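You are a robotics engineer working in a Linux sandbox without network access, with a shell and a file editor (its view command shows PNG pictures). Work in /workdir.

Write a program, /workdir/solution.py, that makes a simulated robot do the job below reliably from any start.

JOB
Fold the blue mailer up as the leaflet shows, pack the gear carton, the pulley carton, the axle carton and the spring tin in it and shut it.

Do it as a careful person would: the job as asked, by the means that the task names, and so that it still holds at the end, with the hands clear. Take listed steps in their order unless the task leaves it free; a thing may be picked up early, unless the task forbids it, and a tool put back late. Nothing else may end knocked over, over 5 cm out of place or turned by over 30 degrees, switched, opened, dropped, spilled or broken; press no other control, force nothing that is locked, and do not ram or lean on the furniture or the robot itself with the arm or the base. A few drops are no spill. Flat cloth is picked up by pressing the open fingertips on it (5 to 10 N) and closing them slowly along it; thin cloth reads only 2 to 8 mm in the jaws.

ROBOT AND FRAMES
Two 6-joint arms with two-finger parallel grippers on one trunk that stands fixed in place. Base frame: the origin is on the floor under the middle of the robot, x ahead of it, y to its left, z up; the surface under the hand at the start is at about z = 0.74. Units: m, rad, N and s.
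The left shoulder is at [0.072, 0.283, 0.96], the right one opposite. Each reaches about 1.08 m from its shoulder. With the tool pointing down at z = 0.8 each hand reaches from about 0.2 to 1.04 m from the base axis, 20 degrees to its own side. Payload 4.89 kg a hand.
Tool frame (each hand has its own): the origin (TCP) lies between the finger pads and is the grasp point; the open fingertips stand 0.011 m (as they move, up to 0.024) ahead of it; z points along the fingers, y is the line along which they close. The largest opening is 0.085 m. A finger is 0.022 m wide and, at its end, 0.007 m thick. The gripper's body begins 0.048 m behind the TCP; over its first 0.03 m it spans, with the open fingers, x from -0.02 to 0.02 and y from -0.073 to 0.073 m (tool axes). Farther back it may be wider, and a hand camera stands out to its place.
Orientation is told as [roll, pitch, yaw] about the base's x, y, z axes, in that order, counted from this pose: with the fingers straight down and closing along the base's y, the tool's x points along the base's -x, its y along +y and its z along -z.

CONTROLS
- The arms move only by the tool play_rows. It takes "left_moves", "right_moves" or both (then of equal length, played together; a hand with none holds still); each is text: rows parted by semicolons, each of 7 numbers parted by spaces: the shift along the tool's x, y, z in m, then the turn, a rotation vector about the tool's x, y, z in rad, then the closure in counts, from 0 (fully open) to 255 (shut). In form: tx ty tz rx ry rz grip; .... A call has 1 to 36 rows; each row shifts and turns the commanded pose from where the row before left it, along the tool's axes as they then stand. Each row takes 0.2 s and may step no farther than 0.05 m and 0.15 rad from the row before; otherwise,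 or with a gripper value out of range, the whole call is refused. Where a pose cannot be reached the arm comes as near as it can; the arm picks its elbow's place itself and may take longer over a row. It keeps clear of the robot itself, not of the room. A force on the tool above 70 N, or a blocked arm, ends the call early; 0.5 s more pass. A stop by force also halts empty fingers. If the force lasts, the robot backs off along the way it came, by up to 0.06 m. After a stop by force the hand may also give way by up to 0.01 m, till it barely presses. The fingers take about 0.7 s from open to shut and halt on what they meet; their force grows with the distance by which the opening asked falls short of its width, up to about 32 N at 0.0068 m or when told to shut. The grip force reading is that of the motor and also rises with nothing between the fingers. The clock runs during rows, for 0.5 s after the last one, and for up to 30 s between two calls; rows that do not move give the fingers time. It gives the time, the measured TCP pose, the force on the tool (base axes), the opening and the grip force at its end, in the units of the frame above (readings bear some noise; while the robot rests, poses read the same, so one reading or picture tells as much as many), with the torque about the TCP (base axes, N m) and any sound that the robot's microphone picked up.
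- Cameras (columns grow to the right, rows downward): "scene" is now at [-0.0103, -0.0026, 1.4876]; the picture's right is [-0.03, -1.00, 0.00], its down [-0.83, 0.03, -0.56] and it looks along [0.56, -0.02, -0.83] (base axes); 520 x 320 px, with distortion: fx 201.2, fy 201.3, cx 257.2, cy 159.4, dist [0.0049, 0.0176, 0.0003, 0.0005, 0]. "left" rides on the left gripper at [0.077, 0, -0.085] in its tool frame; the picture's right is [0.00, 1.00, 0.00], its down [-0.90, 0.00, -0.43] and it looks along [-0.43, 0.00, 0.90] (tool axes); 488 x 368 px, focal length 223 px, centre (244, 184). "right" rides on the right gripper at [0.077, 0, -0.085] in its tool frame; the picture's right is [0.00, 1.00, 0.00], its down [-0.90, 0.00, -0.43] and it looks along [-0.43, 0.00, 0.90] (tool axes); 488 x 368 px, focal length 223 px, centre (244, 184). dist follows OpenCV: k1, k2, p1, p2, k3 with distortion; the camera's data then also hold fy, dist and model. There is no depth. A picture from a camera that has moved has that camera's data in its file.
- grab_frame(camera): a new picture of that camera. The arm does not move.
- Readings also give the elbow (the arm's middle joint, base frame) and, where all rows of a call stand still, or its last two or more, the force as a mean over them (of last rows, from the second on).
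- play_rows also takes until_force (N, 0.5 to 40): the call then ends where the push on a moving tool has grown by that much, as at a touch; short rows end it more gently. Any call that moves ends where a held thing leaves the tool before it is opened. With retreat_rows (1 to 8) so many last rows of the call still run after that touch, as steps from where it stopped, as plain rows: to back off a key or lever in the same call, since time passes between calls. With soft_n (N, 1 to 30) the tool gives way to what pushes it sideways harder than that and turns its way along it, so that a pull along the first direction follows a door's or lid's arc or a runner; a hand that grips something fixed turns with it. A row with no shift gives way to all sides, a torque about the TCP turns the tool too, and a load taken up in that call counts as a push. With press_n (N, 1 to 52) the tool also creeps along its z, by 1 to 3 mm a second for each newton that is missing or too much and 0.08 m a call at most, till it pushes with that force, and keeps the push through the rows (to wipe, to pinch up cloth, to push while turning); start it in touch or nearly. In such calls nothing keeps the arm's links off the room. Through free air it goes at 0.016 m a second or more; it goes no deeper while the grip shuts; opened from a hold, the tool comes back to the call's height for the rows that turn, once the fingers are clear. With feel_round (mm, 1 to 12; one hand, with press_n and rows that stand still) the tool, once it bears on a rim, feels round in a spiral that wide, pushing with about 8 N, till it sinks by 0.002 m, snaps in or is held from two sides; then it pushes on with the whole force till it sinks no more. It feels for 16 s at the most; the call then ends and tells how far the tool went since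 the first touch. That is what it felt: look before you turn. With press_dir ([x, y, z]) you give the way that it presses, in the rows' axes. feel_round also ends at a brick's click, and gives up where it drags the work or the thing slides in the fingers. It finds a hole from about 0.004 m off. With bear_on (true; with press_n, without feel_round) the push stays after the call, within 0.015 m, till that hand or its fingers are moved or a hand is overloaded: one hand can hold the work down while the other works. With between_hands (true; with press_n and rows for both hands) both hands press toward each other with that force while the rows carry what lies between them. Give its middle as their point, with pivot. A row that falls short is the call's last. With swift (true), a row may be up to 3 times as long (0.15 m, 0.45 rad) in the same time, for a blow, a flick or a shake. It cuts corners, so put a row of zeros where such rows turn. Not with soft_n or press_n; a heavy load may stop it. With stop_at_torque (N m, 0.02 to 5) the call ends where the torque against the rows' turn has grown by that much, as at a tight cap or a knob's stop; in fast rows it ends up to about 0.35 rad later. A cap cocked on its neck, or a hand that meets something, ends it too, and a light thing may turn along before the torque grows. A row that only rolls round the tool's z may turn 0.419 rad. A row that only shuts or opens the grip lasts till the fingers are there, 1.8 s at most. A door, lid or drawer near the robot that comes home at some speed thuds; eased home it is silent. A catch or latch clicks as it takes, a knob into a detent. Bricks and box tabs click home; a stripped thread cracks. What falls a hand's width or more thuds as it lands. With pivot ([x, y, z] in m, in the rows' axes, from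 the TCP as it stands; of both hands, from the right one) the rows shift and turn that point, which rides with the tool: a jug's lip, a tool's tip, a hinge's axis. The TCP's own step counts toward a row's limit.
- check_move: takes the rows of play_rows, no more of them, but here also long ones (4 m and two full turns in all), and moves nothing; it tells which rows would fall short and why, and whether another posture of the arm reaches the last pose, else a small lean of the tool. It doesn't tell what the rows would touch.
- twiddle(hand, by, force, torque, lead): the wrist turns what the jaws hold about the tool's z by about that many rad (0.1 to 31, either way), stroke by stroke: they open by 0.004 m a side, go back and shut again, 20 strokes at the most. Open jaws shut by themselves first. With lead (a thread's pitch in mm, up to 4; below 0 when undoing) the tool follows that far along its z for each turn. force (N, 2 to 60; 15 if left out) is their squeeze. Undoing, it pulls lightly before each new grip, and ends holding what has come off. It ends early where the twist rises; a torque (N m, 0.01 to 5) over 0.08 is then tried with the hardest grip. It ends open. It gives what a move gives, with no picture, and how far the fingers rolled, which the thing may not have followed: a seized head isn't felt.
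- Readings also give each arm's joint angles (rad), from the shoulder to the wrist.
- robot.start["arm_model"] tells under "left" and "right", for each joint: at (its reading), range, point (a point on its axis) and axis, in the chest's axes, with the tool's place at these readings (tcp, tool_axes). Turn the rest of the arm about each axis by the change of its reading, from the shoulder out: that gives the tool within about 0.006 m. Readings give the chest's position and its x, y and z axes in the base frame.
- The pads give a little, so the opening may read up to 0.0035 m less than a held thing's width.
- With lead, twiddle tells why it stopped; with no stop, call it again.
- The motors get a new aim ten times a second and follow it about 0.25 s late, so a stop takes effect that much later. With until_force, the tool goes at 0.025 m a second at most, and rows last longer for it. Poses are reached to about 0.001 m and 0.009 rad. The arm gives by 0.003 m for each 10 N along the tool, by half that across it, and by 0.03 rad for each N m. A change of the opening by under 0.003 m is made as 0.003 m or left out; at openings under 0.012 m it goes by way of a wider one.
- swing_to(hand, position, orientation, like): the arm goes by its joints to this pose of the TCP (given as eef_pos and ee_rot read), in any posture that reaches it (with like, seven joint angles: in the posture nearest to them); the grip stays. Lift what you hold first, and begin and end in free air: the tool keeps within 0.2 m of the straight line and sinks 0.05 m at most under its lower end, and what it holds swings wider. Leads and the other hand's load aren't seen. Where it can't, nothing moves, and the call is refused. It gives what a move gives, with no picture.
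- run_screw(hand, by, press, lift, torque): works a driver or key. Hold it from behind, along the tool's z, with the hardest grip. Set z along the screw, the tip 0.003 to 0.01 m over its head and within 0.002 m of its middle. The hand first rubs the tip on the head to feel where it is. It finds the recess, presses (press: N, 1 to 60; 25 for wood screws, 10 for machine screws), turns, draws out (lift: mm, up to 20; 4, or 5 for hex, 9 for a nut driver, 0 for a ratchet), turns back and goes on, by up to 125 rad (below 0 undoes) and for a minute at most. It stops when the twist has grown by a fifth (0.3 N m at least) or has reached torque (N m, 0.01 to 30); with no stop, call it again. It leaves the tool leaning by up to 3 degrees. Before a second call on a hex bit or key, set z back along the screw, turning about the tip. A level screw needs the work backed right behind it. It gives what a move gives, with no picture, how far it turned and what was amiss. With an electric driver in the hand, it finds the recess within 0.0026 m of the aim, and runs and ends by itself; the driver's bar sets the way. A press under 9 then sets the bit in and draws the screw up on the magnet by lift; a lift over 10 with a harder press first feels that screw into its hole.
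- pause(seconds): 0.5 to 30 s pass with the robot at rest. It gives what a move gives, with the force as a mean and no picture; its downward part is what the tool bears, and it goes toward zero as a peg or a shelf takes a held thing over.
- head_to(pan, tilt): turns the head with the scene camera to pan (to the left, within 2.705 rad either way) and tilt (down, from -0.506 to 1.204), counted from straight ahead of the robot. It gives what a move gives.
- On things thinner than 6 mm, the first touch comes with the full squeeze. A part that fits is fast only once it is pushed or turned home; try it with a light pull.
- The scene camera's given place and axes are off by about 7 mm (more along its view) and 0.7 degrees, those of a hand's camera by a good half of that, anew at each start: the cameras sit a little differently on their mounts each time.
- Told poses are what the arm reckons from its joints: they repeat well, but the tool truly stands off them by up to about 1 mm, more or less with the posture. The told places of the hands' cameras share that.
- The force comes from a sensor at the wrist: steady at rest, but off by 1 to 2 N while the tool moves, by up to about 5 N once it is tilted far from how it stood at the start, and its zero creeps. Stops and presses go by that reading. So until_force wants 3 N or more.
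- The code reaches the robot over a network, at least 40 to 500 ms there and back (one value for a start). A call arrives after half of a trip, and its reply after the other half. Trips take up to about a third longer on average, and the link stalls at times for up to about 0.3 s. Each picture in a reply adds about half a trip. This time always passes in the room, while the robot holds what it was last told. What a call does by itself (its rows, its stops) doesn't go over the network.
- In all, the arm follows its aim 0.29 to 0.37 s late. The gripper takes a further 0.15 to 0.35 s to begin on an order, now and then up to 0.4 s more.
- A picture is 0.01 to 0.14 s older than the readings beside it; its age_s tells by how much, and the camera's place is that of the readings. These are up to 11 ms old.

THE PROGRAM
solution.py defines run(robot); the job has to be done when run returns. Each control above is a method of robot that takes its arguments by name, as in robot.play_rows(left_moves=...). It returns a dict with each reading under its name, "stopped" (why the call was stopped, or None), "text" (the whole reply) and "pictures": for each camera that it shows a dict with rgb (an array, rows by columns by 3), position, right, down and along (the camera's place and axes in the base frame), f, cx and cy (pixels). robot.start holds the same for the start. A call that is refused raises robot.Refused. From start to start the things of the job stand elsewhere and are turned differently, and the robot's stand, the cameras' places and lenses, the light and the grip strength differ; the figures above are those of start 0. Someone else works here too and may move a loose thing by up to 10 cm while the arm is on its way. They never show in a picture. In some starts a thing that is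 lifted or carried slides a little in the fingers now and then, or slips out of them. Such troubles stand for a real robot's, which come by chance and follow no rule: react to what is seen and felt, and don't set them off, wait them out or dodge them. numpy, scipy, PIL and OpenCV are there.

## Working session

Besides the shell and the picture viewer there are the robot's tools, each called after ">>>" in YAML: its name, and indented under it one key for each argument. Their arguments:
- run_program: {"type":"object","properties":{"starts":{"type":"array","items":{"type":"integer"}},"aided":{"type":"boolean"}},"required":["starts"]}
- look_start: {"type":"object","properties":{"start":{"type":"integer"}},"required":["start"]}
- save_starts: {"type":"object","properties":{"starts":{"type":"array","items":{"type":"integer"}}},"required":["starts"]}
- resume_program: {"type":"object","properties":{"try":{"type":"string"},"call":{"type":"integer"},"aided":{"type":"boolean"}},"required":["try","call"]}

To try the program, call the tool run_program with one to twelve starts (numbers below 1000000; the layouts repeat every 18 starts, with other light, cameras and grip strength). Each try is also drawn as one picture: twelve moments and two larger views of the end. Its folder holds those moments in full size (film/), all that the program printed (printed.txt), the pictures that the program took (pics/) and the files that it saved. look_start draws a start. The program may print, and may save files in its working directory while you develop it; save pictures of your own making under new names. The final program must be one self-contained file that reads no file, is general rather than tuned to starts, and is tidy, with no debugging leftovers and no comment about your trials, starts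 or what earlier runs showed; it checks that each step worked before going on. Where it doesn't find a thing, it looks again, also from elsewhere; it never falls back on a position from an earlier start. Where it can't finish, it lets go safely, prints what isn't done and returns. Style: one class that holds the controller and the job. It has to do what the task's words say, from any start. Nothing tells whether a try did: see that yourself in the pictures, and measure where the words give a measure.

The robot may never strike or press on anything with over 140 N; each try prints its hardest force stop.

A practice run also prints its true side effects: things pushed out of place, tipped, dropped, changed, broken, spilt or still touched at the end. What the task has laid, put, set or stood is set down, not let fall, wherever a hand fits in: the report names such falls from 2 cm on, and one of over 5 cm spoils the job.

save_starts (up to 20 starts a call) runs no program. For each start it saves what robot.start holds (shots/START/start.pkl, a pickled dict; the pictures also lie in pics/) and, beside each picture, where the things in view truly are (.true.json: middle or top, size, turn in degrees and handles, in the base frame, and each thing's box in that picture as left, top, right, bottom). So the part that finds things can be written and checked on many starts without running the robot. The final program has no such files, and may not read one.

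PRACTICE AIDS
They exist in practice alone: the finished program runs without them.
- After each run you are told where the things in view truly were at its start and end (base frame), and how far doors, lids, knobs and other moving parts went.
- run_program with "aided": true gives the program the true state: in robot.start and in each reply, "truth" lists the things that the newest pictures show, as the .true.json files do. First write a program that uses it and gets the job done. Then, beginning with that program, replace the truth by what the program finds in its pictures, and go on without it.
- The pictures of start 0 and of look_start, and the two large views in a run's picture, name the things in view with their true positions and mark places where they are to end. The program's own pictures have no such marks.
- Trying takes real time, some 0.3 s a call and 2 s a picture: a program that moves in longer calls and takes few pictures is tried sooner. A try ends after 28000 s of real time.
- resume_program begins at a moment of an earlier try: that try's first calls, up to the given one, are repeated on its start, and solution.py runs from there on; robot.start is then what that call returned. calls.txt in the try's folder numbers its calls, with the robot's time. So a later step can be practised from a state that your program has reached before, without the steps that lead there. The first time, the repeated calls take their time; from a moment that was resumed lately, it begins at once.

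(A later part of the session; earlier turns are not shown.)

```bash
cd /workdir; cat src/e_fold.py
```

```text
    # ---------------------------------------------------------------- holding

    def hold_panel(self):
        """The left hand presses the flat left side on the table."""
        axes = pointing(180, -30)
        self.move(LEFT, self.pose((-178, 0, 120), axes, 70), self.pose((-178, 0, 25), axes, 70))
        if self.touch_down(LEFT, 30) > 14:
            raise RuntimeError("the fingertips came down on something")
        self.bear_down(LEFT, 45)

    def wall_grip(self, side, x=45, lean=20):
        """Where and how the hand of this side pinches the front wall."""
        return self.card_point("front", x * side, -98), pointing(90 - 90 * side, lean * side)

    def pinch_wall(self, side, *where):
        hand, (grip, axes) = HAND[side], self.wall_grip(side, *where)
        self.move(hand, self.pose(grip + (30 * side, 0, 92), axes, 35))
        self.move(hand, self.pose(grip, axes, 35), step=25)
        self.move(hand, self.pose(grip, axes), rows=6)
        if self.opening(hand) > 6:
            raise RuntimeError("the jaws did not close on the front wall")

    def hold_wall(self, side, force, *where):
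        """The hand of this side pinches the front wall and presses it down."""
        self.pinch_wall(side, *where)
        self.bear_down(HAND[side], force)
        if self.tip(HAND[side])[2] < 22:
            raise RuntimeError("the front wall is not in the jaws")

    def hold_rim(self):
        """The right hand presses on the rim of the right wall, clear of the lid."""
        axes, offset = pointing(0, 17), (-3, 0, 0)
        self.move(RIGHT, self.pose((135, -5, 125), axes, 50, offset), self.pose((109.5, -5, 78), axes, 50, offset))
        if self.touch_down(RIGHT, 20) < 62:
            raise RuntimeError("the fingertips missed the rim")
        self.bear_down(RIGHT, 25)

    def let_go(self):
        self.stage = None
        while self.holds:
            hand, _ = self.holds.popitem()
            self.settle(hand)
            if self.goal[hand].width < 30:
                self.set_jaws(hand, 30)
            self.rise(hand, 150)
            self.perch(hand)

    # ---------------------------------------------------------------- front and back walls

    def lift_back(self):
        """Lifts the lid by the edge of its left wing, and so bends the back wall up."""
        x, offset, inward = -119, (0, 5.5, 0), vec(sin(20), -cos(20), 0)

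        def arc(angle, radius):
            return vec(x, 61.5 + radius * cos(angle), 1.5 + radius * sin(angle))

        def on_edge(angle, radius, depth, lean=0.0):
            axes = pointing(np.interp(angle, [10, 60], [20, 0]), -np.interp(angle, [0, 30], [0, 10]), lean)
            return self.pose(arc(angle, radius) - depth * vec(0, sin(lean), cos(lean)), axes, 0, offset)

        def on_face(angle, radius):
            axes = pointing(0, -10, np.interp(angle, [90, 120], [15, 0]))
            return self.pose(arc(angle, radius) + 1.5 * vec(0, sin(angle), -cos(angle)), axes, 0, offset)

        edge = self.card_point("left wing", x, 229.5)
        self.expected = {"back": 67, "lid": 16}
        self.move(RIGHT, self.in_reach(RIGHT, self.pose((x + 40, 120, max(150, edge[2] + 130)), pointing(0))))
        if edge[2] < 18:
            ground = self.land(RIGHT, vec(x, 229, 0) - 6 * inward, pointing(20), offset)
            self.feel_edge(RIGHT, inward, 7)
            radius = self.tip(RIGHT, offset)[1] - 61.5
            self.move(RIGHT, *[on_edge(angle, radius - 3 - max(angle - 10, 0) / 10, 2 + angle / 10)
                               for angle in (1, 2, 4, 6, 8, 10, 13, 16, 20, 24, 28, *[31] * 16)])
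            self.move(RIGHT, *[on_edge(angle, radius + out, depth)
                               for angle, out, depth in ((24, 2, 4), (18, 8, 5), (10, 6, 8), (7, 3, 8), (0, 2, 1 - ground))], step=10)
            self.feel_edge(RIGHT, inward, 4.5, first=2.5)
            start, radius = 2.4, self.tip(RIGHT, offset)[1] - 63.5
        else:
            start, radius = heading(edge[1:] - (61.5, 1.5)), min(np.hypot(edge[1] - 61.5, edge[2] - 1.5) - 1, 166)
            self.move(RIGHT, on_edge(start, radius + 12, -50), on_edge(start, radius + 12, 8), on_edge(start, radius, 8), step=20)
        self.move(RIGHT, *[on_edge(angle, radius, 8, np.interp(angle, [15, 55], [0, 15]))
                           for angle in (3.4, 5.4, 7.4, 10.4, 14.4, 19.4, 25.4, 31.4, 37.4, 46, 52, 58, 66) if angle > start])
        self.move(RIGHT, *[on_face(angle, radius - 7 - (angle - 66) / 20) for angle in (72, 80, 90, 100, 110, 120, 130, 140)], step=15)
        self.pause(5)
        self.move(RIGHT, *[on_face(angle, radius - 10) for angle in (125, 110, 95, 80, 68)])
        self.move(RIGHT, *[self.in_reach(RIGHT, self.pose(point, pointing(0))) for point in ((x - 30, 125, 270), (-60, 60, 290))])

    def raise_front(self):
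        """Lifts the front wall by its edge, then bends it far over so that it springs back upright."""
        x, offset, axes = -85, (0, -5.5, 0), pointing(0)

        def arc(angle, radius):
            return vec(x, -61.5 - radius * cos(angle), 1.5 + radius * sin(angle))

        def on_edge(angle, radius, depth):
            return self.pose(arc(angle, radius) - (0, 0, depth), axes, 0, offset)

        def on_face(angle, inward=0.0):
            point = arc(angle, 52) + vec(inward, -1.5 * sin(angle), -1.5 * cos(angle))
            return self.pose(point, pointing(0, 0, -np.interp(angle, [70, 110], [0, 15])), 0, offset)

        start = self.state["front"]
        self.expected = {"front": 90, "left front ear": -23, "right front ear": -23}
        self.move(RIGHT, self.pose((x, -135, 120), axes, 0, offset))
        if start < 8:
            ground = self.land(RIGHT, (x, -130), axes, offset)
            self.feel_edge(RIGHT, vec(0, 1, 0), 14)
            radius = -66 - self.tip(RIGHT, offset)[1]
            self.move(RIGHT, *[on_edge(angle, radius, 2 + angle / 20) for angle in range(3, 40, 3)], *[on_edge(39, radius, 4)] * 12)
            self.move(RIGHT, on_edge(30, 66, 4), on_edge(15, 70, 4), self.pose((x, -130, ground + 1.5), axes, 0, offset))
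            start = 0
        else:
            self.move(RIGHT, on_edge(max(min(start, 70), 12), 78, 13), step=20)
        self.move(RIGHT, *[on_edge(angle, np.interp(angle, [12, 50], [62, 61]), np.interp(angle, [12, 50], [13, 9]))
                           for angle in (12, 16, 20, 25, 30, 35, 40, 45, 50) if angle > start])
        self.move(RIGHT, on_edge(np.clip(start, 60, 69), 62, 9), on_edge(70, 63, 10), on_face(80), on_face(90),
                  *[on_face(angle, np.interp(angle, [100, 140], [0, 15])) for angle in (100, 110, 120, 130, 140, 150, 162)], rows=2)
        self.pause(7)
        self.move(RIGHT, *[on_face(angle) for angle in (140, 120, 100, 80)],
                  self.pose((x, -100, 60), axes, 0, offset), self.pose((x, -100, 130), axes, 0, offset))

    def press_back(self):
        """Reaches behind the lid and bends the back wall far over, so that it springs back upright."""
        x, offset = -70, (0, 5.5, 0)

        def on_face(angle, lean):
            point = (x, 61.5 + 52 * cos(angle) + 1.5 * sin(angle), 1.5 + 52 * sin(angle) - 1.5 * cos(angle))
            return self.pose(point, pointing(0, 0, lean), 0, offset)

        def above(y, z, lean):
            return self.in_reach(RIGHT, self.pose((x, y, z), pointing(0, 0, lean)))

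        self.expected = {"back": 91, "lid": 13, "front": 88, "left back ear": -17, "right back ear": -17}
        self.move(RIGHT, self.pose((100, -60, 290), pointing(0)), above(20, 285, 0), above(150, 270, 0), above(150, 150, 25),
                  self.pose((x, 115, 50), pointing(0, 0, 38), 0, offset), on_face(60, 40))
        self.move(RIGHT, *[on_face(angle, np.interp(angle, [75, 90, 110, 125], [40, 32, 18, 5]))
                           for angle in (70, 80, 90, 100, 115, 125, 135, 145, 153, 162)], rows=2)
        self.pause(7)
        self.move(RIGHT, on_face(140, 5), on_face(120, 15), on_face(100, 30), on_face(80, 40),
                  self.pose((x, 130, 60), pointing(0, 0, 35)), above(150, 150, 20), above(130, 280, 0),
                  self.pose((120, 0, 290), pointing(0)))

    def straighten_lid(self):
        """Pinches the right wing and bends the lid back, so that it stands upright and leaves room for the hands."""
        def at(back, lid, width=0.0, twist=0.0, up=70.0):
            tilt = back + lid - 90
            point = (125 + 0.18 * (up - 70), 61.5 + 63 * cos(back) - up * sin(tilt), 1.5 + 63 * sin(back) + up * cos(tilt))
            return self.pose(point, pointing(0, 10, twist - tilt), width)

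        back, lid = self.state["back"], self.state["lid"]
        self.expected = {"back": 87, "lid": 0}
        self.move(RIGHT, self.pose((160, -30, 280), pointing(0), 70), at(back, lid, 70, up=190), at(back, lid, 70, up=71))
        self.move(RIGHT, at(back, lid, up=71), rows=6)
        self.move(RIGHT, at(85, lid - 8, twist=8, up=67), at(85, -5, twist=9, up=66), *[at(85, -13, twist=10, up=66)] * 12, step=10)
        self.move(RIGHT, at(90, -3, up=67), *[at(99, 2, twist=3, up=68)] * 5, at(90, 0, up=69), step=10)
        self.move(RIGHT, at(90, 0, 50), rows=5)
        self.move(RIGHT, at(90, 0, 50, up=150))

    # ---------------------------------------------------------------- ears and side walls

    @staticmethod
    def ear_contact(side, end, fold, back_off=0.0):
        """Where the shut fingertips are, and the tool's axes, when they have pushed an ear to an angle."""
        along, normal = vec(side * cos(fold), -end * sin(fold), 0), vec(side * sin(fold), end * cos(fold), 0)
        if end < 0:
            azimuth, lean_x, lean_y = -90, np.interp(fold, [0, 90, 150], [10, 14, 5]), np.interp(fold, [100, 145], [0, 9])
        else:
            azimuth, lean_x, lean_y = (np.interp(fold, [0, 30, 60, 90], values)
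                                       for values in ([0, -30, -60, -90], [38, 33, 16, 6], [0, -14, -22, -16]))
        axes = pointing(azimuth if side > 0 else 180 - azimuth, side * lean_x, lean_y)
        corners = np.array([(a * x, b * y, -z) for x, y, z in ((11, 5.5, 0), (7.5, 12, 9.5), (11, 5.5, 30), (7.5, 12, 30))
                            for a in (1, -1) for b in (1, -1)])
        hinge = vec(105 * side, 61.5 * end, np.interp(fold, [0, 100], [34, 16]))
        stand_off = CARD / 2 - (corners @ axes.T @ normal).min()
        return hinge + np.interp(fold, [30, 90], [41, 45]) * along + stand_off * normal - back_off * axes[:, 2], axes

    def fold_ear(self, side, end):
        """Sweeps an ear far into the box, so that it springs back square to its wall."""
        hand, wall = HAND[side], "back" if end > 0 else "front"

        def at(fold, back_off=0.0):
            return self.pose(*self.ear_contact(side, end, fold, back_off))

        self.expected = {f"{hand} {wall} ear": 89}
        start = min(self.state[f"{hand} {wall} ear"] - 19, 55)
        start = -36 if start < 0 else start
        if end > 0:
            self.move(hand, self.in_reach(hand, self.pose((235 * side, 105 if start < 0 else 0, 200), pointing(90 - 90 * side, 20 * side))))
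        self.move(hand, at(start, 100), at(start))
        self.move(hand, *[at(fold) for fold in np.linspace(-20, 152, 16) if fold > start], step=10)
        self.pause(6)
        self.move(hand, at(130), at(110), at(90), at(72), at(72, 90))

    def roll_side(self, side):
        """Stands the outer wall up by the side's edge, then closes the jaws over it to roll the inner wall in."""
        hand, axes, inward = HAND[side], pointing(-90), vec(-side, 0, 0)
        facing = np.sign(axes[:, 1] @ inward)

        def chain(outer, rolled, along):
            """The point (|x|, z) on the inner wall's outside, for the outer wall's angle and the sum of the next two."""
            angles = vec(outer, outer + min(0.7 * rolled, 97), outer + rolled, outer + rolled - 90)
            return vec(108, 1.5) + vec(cos(angles), sin(angles)) @ (63.3, 6.9, along, 1.5)

        def at(point, face=5.5, depth=0.0, width=0.0):
            return self.pose((side * point[0], 0, point[1] - depth), axes, width, (0, facing * (face + width / 2), 0))

        height = self.card_point(f"{hand} inner wall", 238.5 * side, 0)[2]
        self.expected = {f"{hand} outer wall": 89.6, f"{hand} rim": 92, f"{hand} inner wall": 87}
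        self.move(hand, at((255, 130)))
        if height < 10:
            ground = self.land(hand, (245 * side, 0), axes, (0, 5.5 * facing, 0))
            self.feel_edge(hand, inward, 6)
            found = vec(side * self.tip(hand, (0, 5.5 * facing, 0))[0] - 239.7, ground)
            self.move(hand, *[at(chain(outer, rolled, 61.5) + found - (1.7, 0.5)) for outer, rolled in (
                (1, 2), (2, 5), (3, 9), (3, 14), (3, 20), (3, 27), (3, 34), (3, 42), (3, 50))])
            self.pause(6)
            self.move(hand, *[at(chain(3, rolled, 61.5) + found) for rolled in (40, 30, 20)], at((245, 24)), at((247, 4)), step=10)
            height = 0
        else:
            self.move(hand, at((255, np.clip(height - 22, 4, 70))))
        lift = [(chain(outer, rolled, 61.5), 11.5, 20)
                for outer, rolled in ((0, 21), (3, 27), (6, 35), (10, 43), (14, 51), (18, 59), (22, 68))]
        lift += [(chain(outer, 70, 51), 11.5, 9.5) for outer in (30, 40, 50)]
        self.move(hand, *[at(*where) for where in lift if where[0][1] > min(height, 90)],
                  *[at(chain(outer, 72, 40)) for outer in (60, 70, 80, 86, 91)], step=10)
        self.move(hand, at(chain(89, 75, 40), width=10), *[at(chain(89, 76, 40 + 0.17 * width), 0, 0, width)
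                                                         for width in (20, 30, 40, 50, 60, 70)], rows=4)
        for rolled in (90, 105, 120, 132, 144, 152, 159):
            point = chain(90, rolled, 52)
            self.move(hand, at(point, 0, 0, 110 + np.interp(rolled, [90, 120], [5, 0]) - point[0]), rows=6)
            if self.force(hand)[2] > 20:
                raise RuntimeError(f"the {hand} inner wall jams")
        for width in (22, 17, 12):
            self.move(hand, at((109.8 - width, 15.5), 0, 0, width), rows=6)
        self.move(hand, at((104.5, 15.5), 0), rows=8)
        self.move(hand, self.pose((104.5 * side, 0, 14), axes, 30), rows=5)
        self.move(hand, self.pose((104.5 * side, 0, 110), axes, 30))
        self.move(hand, self.pose((101 * side, 0, 100), axes), self.pose((101 * side, 0, 76), axes), rows=4)
        self.touch_down(hand)
        self.shift(hand, (0, 0, -10.5), step=1)
        self.rise(hand, 120)

    # ---------------------------------------------------------------- the lid

    def on_lid(self, lid, x, up, forward=0.0):
        """A point given from the lid's crease, along the lid and out of its inner face, for its lean from upright."""
        crease = self.card_point("back", 0, 124.5)
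        return vec(x, crease[1] - up * sin(lid) - forward * cos(lid), crease[2] + up * cos(lid) - forward * sin(lid))

    def lid_lean(self):
        return self.state["back"] + self.state["lid"] - 90

    def fold_wing(self, side):
        """One finger pushes the wing round; then the jaws squeeze wing and lid together."""
        hand, lid = HAND[side], self.lid_lean()
        axes, front = turn(x=lid) @ pointing(90 + 90 * side, 62 * side), turn(x=lid) @ (0, -1, 0)
        facing = np.sign(axes[:, 1] @ front)
        corners = np.array([(a * x, facing * y, -z) for x, y, z in ((11, 0, 0), (11, 5.5, 0), (7.5, 12, 9.5)) for a in (1, -1)])

        def at(x, forward, width, back_off=0.0):
            return self.pose(self.on_lid(lid, side * x, 70, forward) - back_off * axes[:, 2], axes, width, (0, facing * width / 2, 0))

        def on_wing(fold, radius, width, give=0.0):
            stand_off = CARD / 2 - (corners @ axes.T @ (vec(side * sin(fold), 0, 0) - cos(fold) * front)).min()
            return at(97 + radius * cos(fold) + stand_off * sin(fold), give + radius * sin(fold) - stand_off * cos(fold), width)

        start = self.state[f"{hand} wing"]
        self.expected = {f"{hand} wing": 92.5}
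        self.move(hand, self.in_reach(hand, self.pose((225 * side, 50, 220), pointing(-90 - 45 * side, 20 * side), 60)))
        if start < 20:
            self.move(hand, at(135, -24, 60, 60), at(132, -22, 60))
        else:
            pose = on_wing(min(start, 90) - 15, 42, 62)
            self.move(hand, pose._replace(tcp=pose.tcp - 80 * pose.axes[:, 2]), pose)
        self.move(hand, *[on_wing(fold, np.interp(fold, [0, 45, 100], [35, 38, 42]), 60, np.interp(fold, [0, 8, 45, 100], [0, 9, 10, 6]))
                          for fold in (0, 8, 16, 25, 35, 45, 55, 70, 85, 100) if start < 20 or fold > min(start, 90)], step=6)
        for fold in (112, 124, 134, 143, 151, 158):
            width = 42 * sin(fold) + 4.5 + np.interp(fold, [112, 135], [6, 1])
            self.move(hand, on_wing(fold, 42, width, np.interp(fold, [100, 134], [6, 0])), rows=6)
        self.pause(6)
        self.move(hand, on_wing(140, 42, 38), on_wing(120, 42, 50), on_wing(95, 42, 62), rows=5)
        pose = on_wing(80, 42, 62)
        self.move(hand, pose, pose._replace(tcp=pose.tcp - 80 * pose.axes[:, 2]),
                  self.in_reach(hand, self.pose((225 * side, 20, 220), pointing(-90 - 45 * side, 20 * side), 62)))

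    def crease_tuck(self):
        """Pinches the tuck flap and creases it while taking the lid back, which also opens the box for packing."""
        def at(lid, tuck, twist=0.0, width=0.0, along=38.0):
            point = self.on_lid(lid, 0, 119.7) + along * vec(0, -sin(lid + tuck), cos(lid + tuck))
            return self.pose(point, pointing(180, 0, -(lid + tuck + twist)), width)

        lid, tuck = self.lid_lean(), self.state["tuck"]
        self.expected = {"lid": 58.6 - self.state["back"], "tuck": 50.6}
        self.move(LEFT, self.in_reach(LEFT, self.pose((-170, -40, 300), pointing(200), 70)), at(lid, tuck, 0, 70, 110), at(lid, tuck, 0, 70, 40))
        self.move(LEFT, at(lid, tuck, along=40), rows=6)
        path = [at(*angles) for angles in ((-3, 12, 14), (-12, 28, 10), (-30, 50, 6), (-48, 72, 4), (-62, 88, 3)) if angles[1] > tuck + 5]
        self.move(LEFT, at(lid, tuck, 8, along=37), *path, step=8)
        self.pause(6)
        self.move(LEFT, at(-48, 70), at(-34, 52), step=10)
        self.move(LEFT, at(-34, 52, 0, 50), rows=5)
        self.move(LEFT, at(-34, 52, 0, 50, 110), self.in_reach(LEFT, self.pose((-120, 0, 290), pointing(200), 50)))

    def shut_lid(self):
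        """A finger on the tuck flap brings the lid down and steers the flap behind the front wall; then it presses the lid home."""
        def at(lid, tuck, stand_off):
            angle = lid + tuck
            lean = np.interp(angle, [20, 90, 170], [18, 0, -25])
            along, face = (35, 5.5) if angle + lean < 90 else (24, -5.5)
            point = (self.on_lid(lid, 0, 119.7) + along * vec(0, -sin(angle), cos(angle))
                     + (CARD / 2 + stand_off) * vec(0, cos(angle), sin(angle)) + face * vec(0, cos(lean), -sin(lean)))
            return self.pose(point, pointing(180, 0, lean))

        lid, tuck, axes = self.lid_lean(), self.state["tuck"], pointing(180)
        self.expected = {"lid": 181 - self.state["back"], "tuck": 88}
        if lid < 70:
            behind = at(lid, tuck, 14)
            self.move(LEFT, self.in_reach(LEFT, self.pose((-110, -20, 290), axes)),
                      self.in_reach(LEFT, behind._replace(tcp=behind.tcp + (0, 0, 55))), behind)
            path = ((lid + 5, tuck, 0), (-10, 53, -1), (5, 55, -1), (18, 68, -1.5), (30, 80, -2), (38, 90, -3), (45, 100, -4),
                    (50, 108, -5), (55, 114, -5), (62, 115, -5), (69, 112, -4), (76, 106, -3))
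            self.move(LEFT, *[at(angle, max(fold, tuck), press) for angle, fold, press in path if angle > lid], step=6)
            self.move(LEFT, at(76, 104, 0), at(76, 104, 12), step=4)
        self.move(LEFT, self.pose((0, -75, 125), axes), self.pose((0, -45, 125), axes), self.pose((0, -45, 105), axes))
        self.touch_down(LEFT, 45, 15)
        self.pause(4)
        self.rise(LEFT, 150)
        self.let_go()
```

```bash
cd /workdir; cat src/c_vision.py
```

```text
    # ---------------------------------------------------------------- pictures

    def model_card(self):
        """Each panel as a convex slab (its planes, and which of them are blue), and points along the borders of its faces."""
        self.slabs, points, tangents, owners = [], [], [], []
        for index, (name, (*_, outline)) in enumerate(PANELS.items()):
            corners = [(x, y, z) for x, y in outline for z in (0, CARD)]
            planes = np.unique(ConvexHull(corners).equations.round(6), axis=0)
            blue = abs(planes[:, 2]) > 0.9
            for _, point, axis, _ in (PANELS[other] for other in CREASES if name in (other, PANELS[other][0])):
                blue |= (abs(planes[:, :2] @ point + planes[:, 3]) < 0.1) & (abs(planes[:, :2] @ axis) < 1e-3)
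            self.slabs.append((planes, blue))
            for a, b in zip(corners, corners[2:] + corners[:2]):
                edge = np.subtract(b, a)
                count = int(np.linalg.norm(edge) / 9)
                points += [a + edge * (i + 0.5) / count for i in range(count)]
                tangents += [unit(edge)] * count
                owners += [index] * count
        self.border = np.array(points), np.array(tangents), np.array(owners)

    def own_body(self):
        """Balls (x, y, z, radius) that cover both arms."""
        balls = []
        for hand in SIDE:
            (tcp, axes), width = self.measured(hand), self.opening(hand)
            tip, elbow = self.tip_length(width), 1000 * vec(*self.reply[hand + "_elbow"])
            links = [((0, 0, tip - 85), (0, 0, -150), 44), ((0, 0, -150), (0, 0, -242), 55), ((40, 0, -100), (85, 0, -100), 35)]
            for s in (-1, 1):
                knuckle = (0, s * (width / 2 + 9), tip - 40)
                links += [((0, s * (width / 2 + 3), tip - 6), knuckle, 14), (knuckle, (0, s * (width / 4 + 48), tip - 85), 21)]
            links = [(tcp + axes @ a, tcp + axes @ b, radius) for a, b, radius in links]
            links += [(tcp - 242 * axes[:, 2], elbow, 100), (elbow, self.shoulder(hand), 90)]
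            balls += [(*centre, radius) for a, b, radius in links for centre in np.linspace(a, b, 8)]
        return np.array(balls)

    def view_of(self, camera, picture):
        """A picture freed of distortion, with its camera and the pixels that the arms leave clear."""
        rgb = np.ascontiguousarray(picture["rgb"])
        lens = np.array([[picture["f"], 0, picture["cx"]], [0, picture.get("fy", picture["f"]), picture["cy"]], [0, 0, 1]])
        if picture.get("dist") is not None:
            rgb = cv2.undistort(rgb, lens, vec(*picture["dist"]))
        rgb = rgb.astype(np.float32)
        view = {"camera": camera, "rgb": rgb, "lens": lens, "warmth": rgb[..., 0] - 0.4 * rgb[..., 2], "blue": self.blueness(rgb),
                "position": 1000 * vec(*picture["position"]),
                "axes": np.array([picture["right"], picture["down"], picture["along"]]).T}
        rows, columns = rgb.shape[:2]
        origin, rays = self.rays(view, np.dstack(np.meshgrid(np.arange(1.5, columns, 4), np.arange(1.5, rows, 4))))
        balls = self.own_body()
        distance = np.linalg.norm(balls[:, :3] - origin, axis=1)
        balls, distance = balls[distance > balls[:, 3] + 5], distance[distance > balls[:, 3] + 5]
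        clear = (rays @ (balls[:, :3] - origin).T < np.sqrt(distance ** 2 - balls[:, 3] ** 2)).all(-1)
        view["clear"] = cv2.resize(clear.astype(np.float32), (columns, rows))
        return view

    def look(self, *cameras):
        return [self.view_of(camera, self.note(self.robot.grab_frame(camera=camera))["pictures"][camera]) for camera in cameras]

    def eye(self, view, state=None):
        """The camera's place and axes, corrected for how it sits on its mount."""
        error = vec(*[(state or self.state)[view["camera"], i] for i in range(6)])
        return view["position"] + view["axes"] @ error[:3], view["axes"] @ turn(*error[3:])

    def project(self, view, points, state=None):
        origin, axes = self.eye(view, state)
        seen = (points - origin) @ axes @ view["lens"].T
        return np.where(seen[..., 2:] > 20, seen[..., :2] / np.maximum(seen[..., 2:], 20), -1000)

    def rays(self, view, pixels, state=None):
        origin, axes = self.eye(view, state)
        back = axes @ np.linalg.inv(view["lens"])
        return origin, unit(pixels @ back[:, :2].T + back[:, 2])

    @staticmethod
    def sample(image, pixels):
        return cv2.remap(image, pixels.astype(np.float32), None, cv2.INTER_LINEAR)

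    def from_above(self, view, image, grid):
        """What the image shows at the points of a grid, and where that is in clear sight."""
        pixels = self.project(view, grid)
        return self.sample(image, pixels), self.sample(view["clear"], pixels) > 0.99

    @staticmethod
    def level_grid(centre, half, cell, height):
        """A square of points at one height; its rows run along y and its columns along x."""
        steps = np.arange(-half, half + cell / 2, cell)
        x, y = np.meshgrid(centre[0] + steps, centre[1] + steps)
        return np.dstack([x, y, np.full_like(x, height)])

    @staticmethod
    def blueness(rgb):
        """From +1 for the card's blue to -1 for any other colour."""
        red, green, blue = cv2.split(rgb)
        return np.clip(np.minimum((blue - red) / (blue + red + 20) - 0.1, (blue - green) / (blue + green + 20) - 0.02) * 16, -1, 1)

    # ---------------------------------------------------------------- seeing the mailer

    @staticmethod
    def panel_frames(state):
        """Where each panel is: rotations and shifts from the flat blank to the base frame."""
        frames = {"floor": (turn(z=state["yaw"]), vec(state["x"], state["y"], state["z"]))}
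        for name in CREASES:
            parent, point, axis, _ = PANELS[name]
            fold, point = turn(*(vec(*axis) * state[name])), vec(*point, CARD / 2)
            axes, origin = frames[parent]
            frames[name] = axes @ fold, origin + axes @ (point - fold @ point)
        return [np.array(part) for part in zip(*frames.values())]

    def panel_corners(self, state):
        return [np.array([(x, y, CARD / 2) for x, y in outline]) @ axes.T + shift
                for (*_, outline), axes, shift in zip(PANELS.values(), *self.panel_frames(state))]

    def cast(self, view, pixels, state):
        """For each pixel: how far off the card is there, and whether it is blue (its cut edges are brown)."""
        origin, rays = self.rays(view, pixels.reshape(-1, 2), state)
        rays = rays.astype(np.float32).T
        depth, face = np.full(rays.shape[1], np.inf), np.zeros(rays.shape[1], bool)
        for (planes, blue), axes, shift in zip(self.slabs, *self.panel_frames(state)):
            normals = planes[:, :3] @ axes.T
            slope = normals.astype(np.float32) @ rays + 1e-9
            reach = (normals @ (shift - origin) - planes[:, 3]).astype(np.float32)[:, None] / slope
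            entries = np.where(slope < 0, reach, 0)
            entry = entries.max(0)
            hit = (entry < np.where(slope > 0, reach, np.inf).min(0)) & (entry < depth)
            depth[hit], face[hit] = entry[hit], blue[entries[:, hit].argmax(0)]
        return depth.reshape(pixels.shape[:-1]), face.reshape(pixels.shape[:-1])

    def border_points(self, state, chosen=slice(None), ahead=0.0):
        points, tangents, owners = (part[chosen] for part in self.border)
        axes, shifts = self.panel_frames(state)
        return np.einsum("nij,nj->ni", axes[owners], points + ahead * tangents) + shifts[owners]

    def match_borders(self, view, state, search):
        """Slides the model's pattern across each visible border; gives points, normals, found pixels and weights."""
        points = self.border_points(state)
        pixels = self.project(view, points, state)
        normals = unit(self.project(view, self.border_points(state, ahead=1.0), state) - pixels)[:, ::-1] * (1, -1)

        def across(chosen, half):
            return pixels[chosen, None] + np.arange(-half, half + 0.1, 0.5)[:, None] * normals[chosen, None]

        chosen = np.flatnonzero(self.sample(view["clear"], across(slice(None), 5)).min(1) > 0.99)
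        depth, face = self.cast(view, across(chosen, 0.25), state)
        in_front = depth.min(1) > np.linalg.norm(points[chosen] - self.eye(view, state)[0], axis=1) - 6
        chosen = chosen[in_front & (face[:, 0] != face[:, 1])]
        if len(chosen) == 0:
            return chosen, np.zeros((0, 2)), np.zeros((0, 2)), np.zeros(0)
        pattern = ndimage.gaussian_filter1d(1.0 - self.cast(view, across(chosen, 4.25), state)[1], 1.8, axis=1, mode="nearest")
        pattern -= pattern.mean(1, keepdims=True)
        seen = self.sample(view["warmth"], across(chosen, 4.25 + search))
        seen = np.lib.stride_tricks.sliding_window_view(seen, pattern.shape[1], axis=1)
        seen = seen - seen.mean(2, keepdims=True)
        overlap = np.einsum("nsk,nk->ns", seen, unit(pattern))
        likeness = overlap / np.sqrt((seen ** 2).sum(2) + 150)
        offsets = np.arange(-search, search + 0.1, 0.5)
        best = (likeness - 0.1 * (offsets / search) ** 2)[:, 1:-1].argmax(1) + 1
        before, peak, after = (likeness[np.arange(len(best)), best + i] for i in (-1, 0, 1))
        offset = offsets[best] + np.clip(0.25 * (after - before) / np.maximum(2 * peak - before - after, 1e-4), -0.5, 0.5)
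        weight = np.clip((peak - 0.6) / 0.3, 0, 1) * np.minimum(np.linalg.norm(pattern, axis=1) / 1.8, 1) ** 2
        return chosen, normals[chosen], pixels[chosen] + offset[:, None] * normals[chosen], weight

    def fit(self, views, state, spreads, searches):
        """Moves the named unknowns, each expected within its spread, till the model lies on the pictures.

        Gives the new state, the share of the borders that agree, and a score for comparing it with other fits.
        """
        names, spread = list(spreads), vec(*spreads.values())
        state, prior = dict(state), vec(*[state[name] for name in names])
        for search in searches:
            matches = [self.match_borders(view, state, search) for view in views]
            weight = np.concatenate([match[3] for match in matches])

            def misses(trial):
                points = self.border_points(trial)
                return np.concatenate([((self.project(view, points[chosen], trial) - found) * normals).sum(1)
                                       for view, (chosen, normals, found, _) in zip(views, matches)])

            miss, now = misses(state), vec(*[state[name] for name in names])
            slopes = np.array([misses({**state, name: state[name] + 0.01}) - miss for name in names]).T / 0.01
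            step = np.zeros(len(names))
            for scale in np.geomspace(search, 0.2 + search / 10, 8):
                trust = 0.5 * weight / (1 + ((miss + slopes @ step) / scale) ** 2) ** 2
                stiffness = slopes.T * trust @ slopes + np.diag(spread ** -2)
                step = np.linalg.solve(stiffness, (prior - now) / spread ** 2 - slopes.T @ (trust * miss))
            state.update(zip(names, now + step))
        agreed = (weight / (1 + ((miss + slopes @ step) / 1.2) ** 2)).sum()
        return Fit(state, agreed / (len(weight) + 10), agreed - 0.15 * len(weight) + sum(self.blue_area(view, state) for view in views) / 160)

    def blue_area(self, view, state):
        """The area of the model that the picture shows blue, less what it does not; far pictures count less."""
        covered = np.zeros(view["clear"].shape, np.uint8)
        for corners in self.panel_corners(state):
            pixels = self.project(view, corners, state)
            if (pixels > -1000).all():
                cv2.fillConvexPoly(covered, np.int32(pixels * 16), 1, shift=4)
        distance = np.linalg.norm(view["position"] - self.frame[1])
        return (covered * view["clear"] * view["blue"]).sum() * distance * min(distance, 350) / view["lens"][0, 0] ** 2

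    def card_point(self, name, x, y):
        """Where a point of the flat blank is now, in the mailer frame."""
        axes, shift = (part[list(PANELS).index(name)] for part in self.panel_frames(self.state))
        return self.to_mailer(axes @ (x, y, CARD / 2) + shift)

    def silhouette(self, state, grid, eye=None):
        """The cells of a level grid that the card covers, seen from an eye or from straight above."""
        covered, cell = np.zeros(grid.shape[:2], np.uint8), grid[0, 1, 0] - grid[0, 0, 0]
        for corners in self.panel_corners(state):
            if eye is not None:
                corners = eye + (corners - eye) * (grid[0, 0, 2] - eye[2]) / (corners[:, 2:] - eye[2])
            cv2.fillConvexPoly(covered, np.int32((corners - grid[0, 0])[:, :2] / cell * 16), 1, shift=4)
        return covered > 0

    def search_mailer(self, views, state, yaws):
        """Searches the whole table for the mailer, folded as in a state; gives its place and how well it matches."""
        grid = self.level_grid((500, 0), 1000, 6, self.state["z"] + CARD)
        window = self.level_grid((state["x"], state["y"]), 396, 6, self.state["z"] + CARD)
        blue, seen = np.array([self.from_above(view, view["blue"], grid) for view in views]).swapaxes(0, 1)
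        blue = (blue * seen).sum(0) / np.maximum(seen.sum(0), 1)
        found = []
        for yaw in yaws:
            shape = self.silhouette({**state, "yaw": yaw}, window, self.eye(views[0])[0])
            pattern = 3.0 * shape - 2.0 * ndimage.binary_dilation(shape, iterations=5)
            score = cv2.filter2D(blue, -1, pattern / abs(pattern).sum(), borderType=cv2.BORDER_CONSTANT)
            found.append((score.max(), *grid.reshape(-1, 3)[score.argmax(), :2], yaw))
        return dict(zip(("x", "y", "yaw"), max(found)[1:])), max(found)[0]

    def locate(self):
        """Measures the mailer's place and folds anew, if need be from elsewhere; gives the pictures."""
        for _ in range(2):
            free = [hand for hand in SIDE if hand not in self.holds]
            for hand in free:
                self.settle(hand)
            views = self.look(SCENE, LEFT, RIGHT)
            if self.track(views):
                return views
            for hand in free:
                self.park(hand)
        raise RuntimeError("the mailer was lost from sight")

    def track(self, views):
        """Fits the model, allowing for a step that fell short of what was expected and for a mailer that was moved."""
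        spreads = {"x": 8, "y": 8, "yaw": 3, **{name: 8 if name in self.expected else 2.5 for name in CREASES}}
        guesses = [{**self.state, **{name: value + short * (self.state[name] - value) for name, value in self.expected.items()}}
                   for short in np.linspace(0, 1, 7 if self.expected else 1)]
        fits = [self.fit(views, guess, spreads, (8, 5, 3, 2)) for guess in guesses]
        best = max(fits, key=lambda fit: fit.score + 3 * (fit is fits[0]))
        if best.share < 0.4:
            places = [{}, self.search_mailer(views[:1], best.state, best.state["yaw"] + np.arange(-60, 61, 4))[0]]
            fits = [self.fit(views, {**best.state, **place}, spreads, (20, 14, 9, 6, 3, 2)) for place in places]
            best = max([best, *fits], key=lambda fit: fit.score + 5 * (fit is best))
        if best.share < 0.22:
            return False
        packed = {name: self.item_place(name) for name in self.items if self.in_mailer(name)}
        turned, self.state, self.expected = best.state["yaw"] - self.state["yaw"], best.state, {}
        for name, place in packed.items():
            self.items[name] = vec(*self.to_base(place)[:2], self.items[name][2] + turned)
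        return True

    def survey(self):
        """Finds the blank, learns how the cameras sit from views all round it, and maps the table."""
        views = [self.view_of(camera, self.robot.start["pictures"][camera]) for camera in (SCENE, LEFT, RIGHT)]
        place, match = self.search_mailer(views, self.state, range(-180, 180, 4))
        for pan in (0.0, -0.7, 0.7):
            if match > 0.55:
                break
            for hand, side in SIDE.items():
                self.move(hand, self.overhead(hand, vec(380, -330 * side * (1 + abs(pan)), 0), 320))
            self.note(self.robot.head_to(pan=pan, tilt=0.95))
            place, match = self.search_mailer(self.look(SCENE, LEFT, RIGHT), self.state, range(-180, 180, 4))
        if match <= 0.55:
            raise RuntimeError("the blank was not found")
        self.state.update(place)
        centre = self.to_base(vec(0, 60, 0))
        sight = centre - views[0]["position"]
        self.note(self.robot.head_to(pan=float(np.arctan2(sight[1], sight[0])),
                                     tilt=float(min(np.arctan2(-sight[2], np.hypot(*sight[:2])), 1.15))))
        for hand in SIDE:
            self.park(hand)
        views = self.look(SCENE, LEFT, RIGHT)
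        for hand, side in SIDE.items():
            beside = centre + 130 * turn(z=-90 * side) @ unit(centre * (1, 1, 0))
            for target, height, swing in ((centre, 300, 0), (centre, 300, -80), (beside, 110, -80), (beside, 110, 80)):
                pose = self.overhead(hand, target, height, swing * side)
                if np.linalg.norm(pose.tcp[:2] - centre[:2]) > 190:
                    pose = self.overhead(hand, target, 300, swing * side)
                self.move(hand, pose._replace(tcp=vec(*pose.tcp[:2], max(pose.tcp[2], self.goal[hand].tcp[2] - 100))), pose, step=48)
                views += self.look(hand)
            self.park(hand)
        self.calibrate(views, 20)
        hand = self.nearer_hand(self.frame[1])
        axes = pointing(heading(self.shoulder(hand) - self.frame[1]) - self.state["yaw"])
        self.move(hand, self.in_reach(hand, self.pose((0, 0, 300), axes)), self.pose((0, 0, 25), axes))
        self.state["z"] += self.touch_down(hand, 45) - CARD + 0.4
        self.park(hand)
        self.calibrate(views, 0.3)
        self.map_table(views)
        self.find_items(views)

    def nearer_hand(self, point):
        return min(SIDE, key=lambda hand: abs(np.linalg.norm((point - self.shoulder(hand))[:2]) - 540))

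    def calibrate(self, views, height_spread):
        place = {"x": 20, "y": 20, "yaw": 4}
        mounts = {(camera, i): 5 if i < 3 else 0.6 for camera in (LEFT, RIGHT, SCENE) for i in range(6)}
        state = self.fit(views, {**self.state, **dict.fromkeys(mounts, 0.0)}, place, (16, 8)).state
        self.state, share, _ = self.fit(views, state, {**place, "z": height_spread, **mounts}, (12, 6, 3, 2))
        if share < 0.4:
            raise RuntimeError("the pictures do not agree on where the blank is")

    # ---------------------------------------------------------------- seeing the table and the items

    def map_table(self, views):
        """Maps where the table top is, and where something stands on it."""
        grid = self.level_grid(self.frame[1], 750, CELL, self.state["z"])
        from_card = ndimage.distance_transform_edt(~self.silhouette(self.state, grid)) * CELL
        ring = (from_card > 8) & (from_card < 40)
        seen = [self.from_above(view, view["rgb"], grid) for view in views]
        for camera in (LEFT, RIGHT, SCENE):
            self.table_colour[camera] = np.median(np.vstack(
                [rgb[clear & ring] for view, (rgb, clear) in zip(views, seen) if view["camera"] == camera] + [[170, 160, 130]]), axis=0)
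        votes, total = np.zeros((2, *ring.shape))
        for view, (_, clear) in zip(views, seen):
            light = np.log((cv2.GaussianBlur(view["rgb"], (0, 0), 0.7) + 12) / (self.table_colour[view["camera"]] + 12)).astype(np.float32)
            rough = cv2.morphologyEx(light, cv2.MORPH_GRADIENT, np.ones((3, 3), np.uint8)).max(-1)
            red, green, blue = cv2.split(light)
            bare = (abs(red - green) < 0.06) & (abs(green - blue) < 0.075) & (green > -1.1) & (rough < 0.12)
            sight = grid - view["position"]
            weight = clear * (sight[..., 2] / (sight ** 2).sum(-1)) ** 2
            votes += weight * self.from_above(view, bare.astype(np.float32), grid)[0]
            total += weight
        free = ((votes > 0.5 * total) | (from_card < 8)) & (np.linalg.norm(grid - self.frame[1], axis=-1) < 600)
        parts = ndimage.label(ndimage.binary_opening(free, iterations=2))[0]
        top = np.zeros(free.shape, np.uint8)
        bare_cells = np.argwhere((parts == parts[parts.shape[0] // 2, parts.shape[1] // 2]) & (from_card > 8))
        cv2.fillConvexPoly(top, cv2.convexHull(np.int32(bare_cells[:, ::-1])), 1)
        taken = ndimage.binary_erosion(top, iterations=3) & ~free
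        parts = ndimage.label(taken)[0]
        taken &= np.bincount(parts.ravel())[parts] > 5
        tall = ndimage.binary_opening(ndimage.binary_closing(taken, iterations=2), np.ones((23, 23)))
        self.table = {"grid": grid, "taken": taken, "from edge": self.distances(top == 0), "from tall": self.distances(tall)}

    @staticmethod
    def distances(cells):
        return ndimage.distance_transform_edt(~cells) * CELL if cells.any() else np.full(cells.shape, 1000.0)

    def map_value(self, layer, points):
        """What a layer of the table's map holds at points of the base frame."""
        cells = np.clip(np.rint((points[..., :2] - self.table["grid"][0, 0, :2]) / CELL).astype(int), 0, len(layer) - 1)
        return layer[cells[..., 1], cells[..., 0]]

    @staticmethod
    def outside_item(name, place, points):
        """How far points lie outside an item whose place is (x, y, yaw); and their offsets along and across it."""
        item = ITEMS[name]
        offsets = (points[..., :2] - place[:2]) @ turn(z=place[2])[:2, :2]
        beyond = abs(offsets) - (item.length / 2, item.width / 2) + item.rounding
        return np.linalg.norm(np.maximum(beyond, 0), axis=-1) + np.minimum(beyond.max(-1), 0) - item.rounding, offsets

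    def item_colour(self, name, view):
        """About 1 on the item's top and 0 on the table; white print and glare count where they border on its colour."""
        red, green, blue = cv2.split((cv2.GaussianBlur(view["rgb"], (0, 0), 0.6) / self.table_colour[view["camera"]]).astype(np.float32))
        if name == "pulley carton":
            colour = np.log(np.maximum(np.minimum(1.25 * np.minimum(red, green), blue), 0.4)) / 0.5
            if not self.in_mailer(name):
                colour[(colour < -0.1) & (np.ptp([red, green, blue], axis=0) > 0.13)] = -0.1
            return cv2.morphologyEx(colour, cv2.MORPH_CLOSE, np.ones((5, 5), np.uint8))
        colour = {"gear carton": np.minimum((red - 0.93 * green) / 0.16, (blue - 1.08 * green) / 0.27),
                  "axle carton": (green - red - 0.55 * abs(blue - green)) / 0.27,
                  "spring tin": (red - np.maximum(green, blue)) / 0.54}[name]
        pale = (blue > 1.12) & (blue > 1.08 * green) & (red > 0.75 * green)
        seeds = ndimage.binary_opening(colour > 0.6)
        glare = ndimage.binary_propagation(seeds, mask=pale | (colour > 0.4)) & pale
        return cv2.morphologyEx(np.clip(np.maximum(colour, 1.2 * glare - 0.2), -0.2, 1.2).astype(np.float32), cv2.MORPH_CLOSE, np.ones((3, 3), np.uint8))

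    def match_item(self, name, views, centre, half, cell, yaws, height=ITEM_HEIGHT):
        """The place (x, y, yaw) within a square where the item's top stands out best on all four sides, and by how much."""
        item, reach = ITEMS[name], np.ceil(48 / cell + 3) * cell
        grid = self.level_grid(centre, half + reach, cell, self.state["z"] + height - 2)
        colour, total = np.zeros((2, *grid.shape[:2]), np.float32)
        for view in views:
            seen, clear = self.from_above(view, self.item_colour(name, view), grid)
            weight = clear * (300 / np.linalg.norm(grid - view["position"], axis=-1)) ** 3
            colour += weight * seen
            total += weight
        colour /= total + 1e-6
        allowed = (abs(grid[..., :2] - centre[:2]).max(-1) <= half) & (total > 0)
        allowed &= (self.map_value(self.table["from edge"], grid) > 0) & (self.map_value(self.table["from tall"], grid) > 15)
        allowed &= self.map_value(self.from_items(set(ITEMS) - {name}), grid) > 0
        window, found = self.level_grid((0, 0), reach, cell, 0), []
        for yaw in yaws[:1] if item.rounding else yaws:
            outside, offsets = self.outside_item(name, vec(0, 0, yaw), window)
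            inside = np.clip(0.5 - outside / cell, 0, 1) * (0.2 + np.exp(np.minimum(outside, 0) / 4))
            rim = np.clip(0.5 + outside / cell, 0, 1) * np.clip(3 - outside / cell, 0, 1)
            x, y = np.moveaxis(offsets / (item.length, item.width), -1, 0)
            means = [cv2.filter2D(colour, -1, part / part.sum())
                     for part in [inside] + [rim * sector for sector in (x > abs(y), -x > abs(y), y > abs(x), -y > abs(x))]]
            around = np.mean(means[1:], axis=0)
            if cell > 1:
                around = 0.3 * around + 0.7 * np.max(means[1:], axis=0)
            score = np.where(allowed, means[0] - around, -1)
            found.append((score.max(), *grid.reshape(-1, 3)[score.argmax(), :2], yaw))
        return vec(*max(found)[1:]), max(found)[0]

    def spot_item(self, name, views, centre, half, height=ITEM_HEIGHT):
        """The item's place if the views show it within `half` of the centre, else None."""
        place, score = self.match_item(name, views, centre, half, 3, range(0, 180, 10), height)
        if score < (0.38 if half > 150 else 0.28):
            return None
        return self.match_item(name, views, place, 8, 1, place[2] + np.arange(-16, 17, 2), height)[0]

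    def find_items(self, views):
        """Searches the table for the items, and takes them off the map of what must not be touched."""
        grid = self.table["grid"]
        for name in sorted(ITEMS, key="pulley carton".__eq__):
            place = self.spot_item(name, views, grid[len(grid) // 2, len(grid) // 2], 560)
            if place is not None:
                self.items[name] = place
                self.table["taken"] &= self.outside_item(name, place, grid)[0] > 27
```

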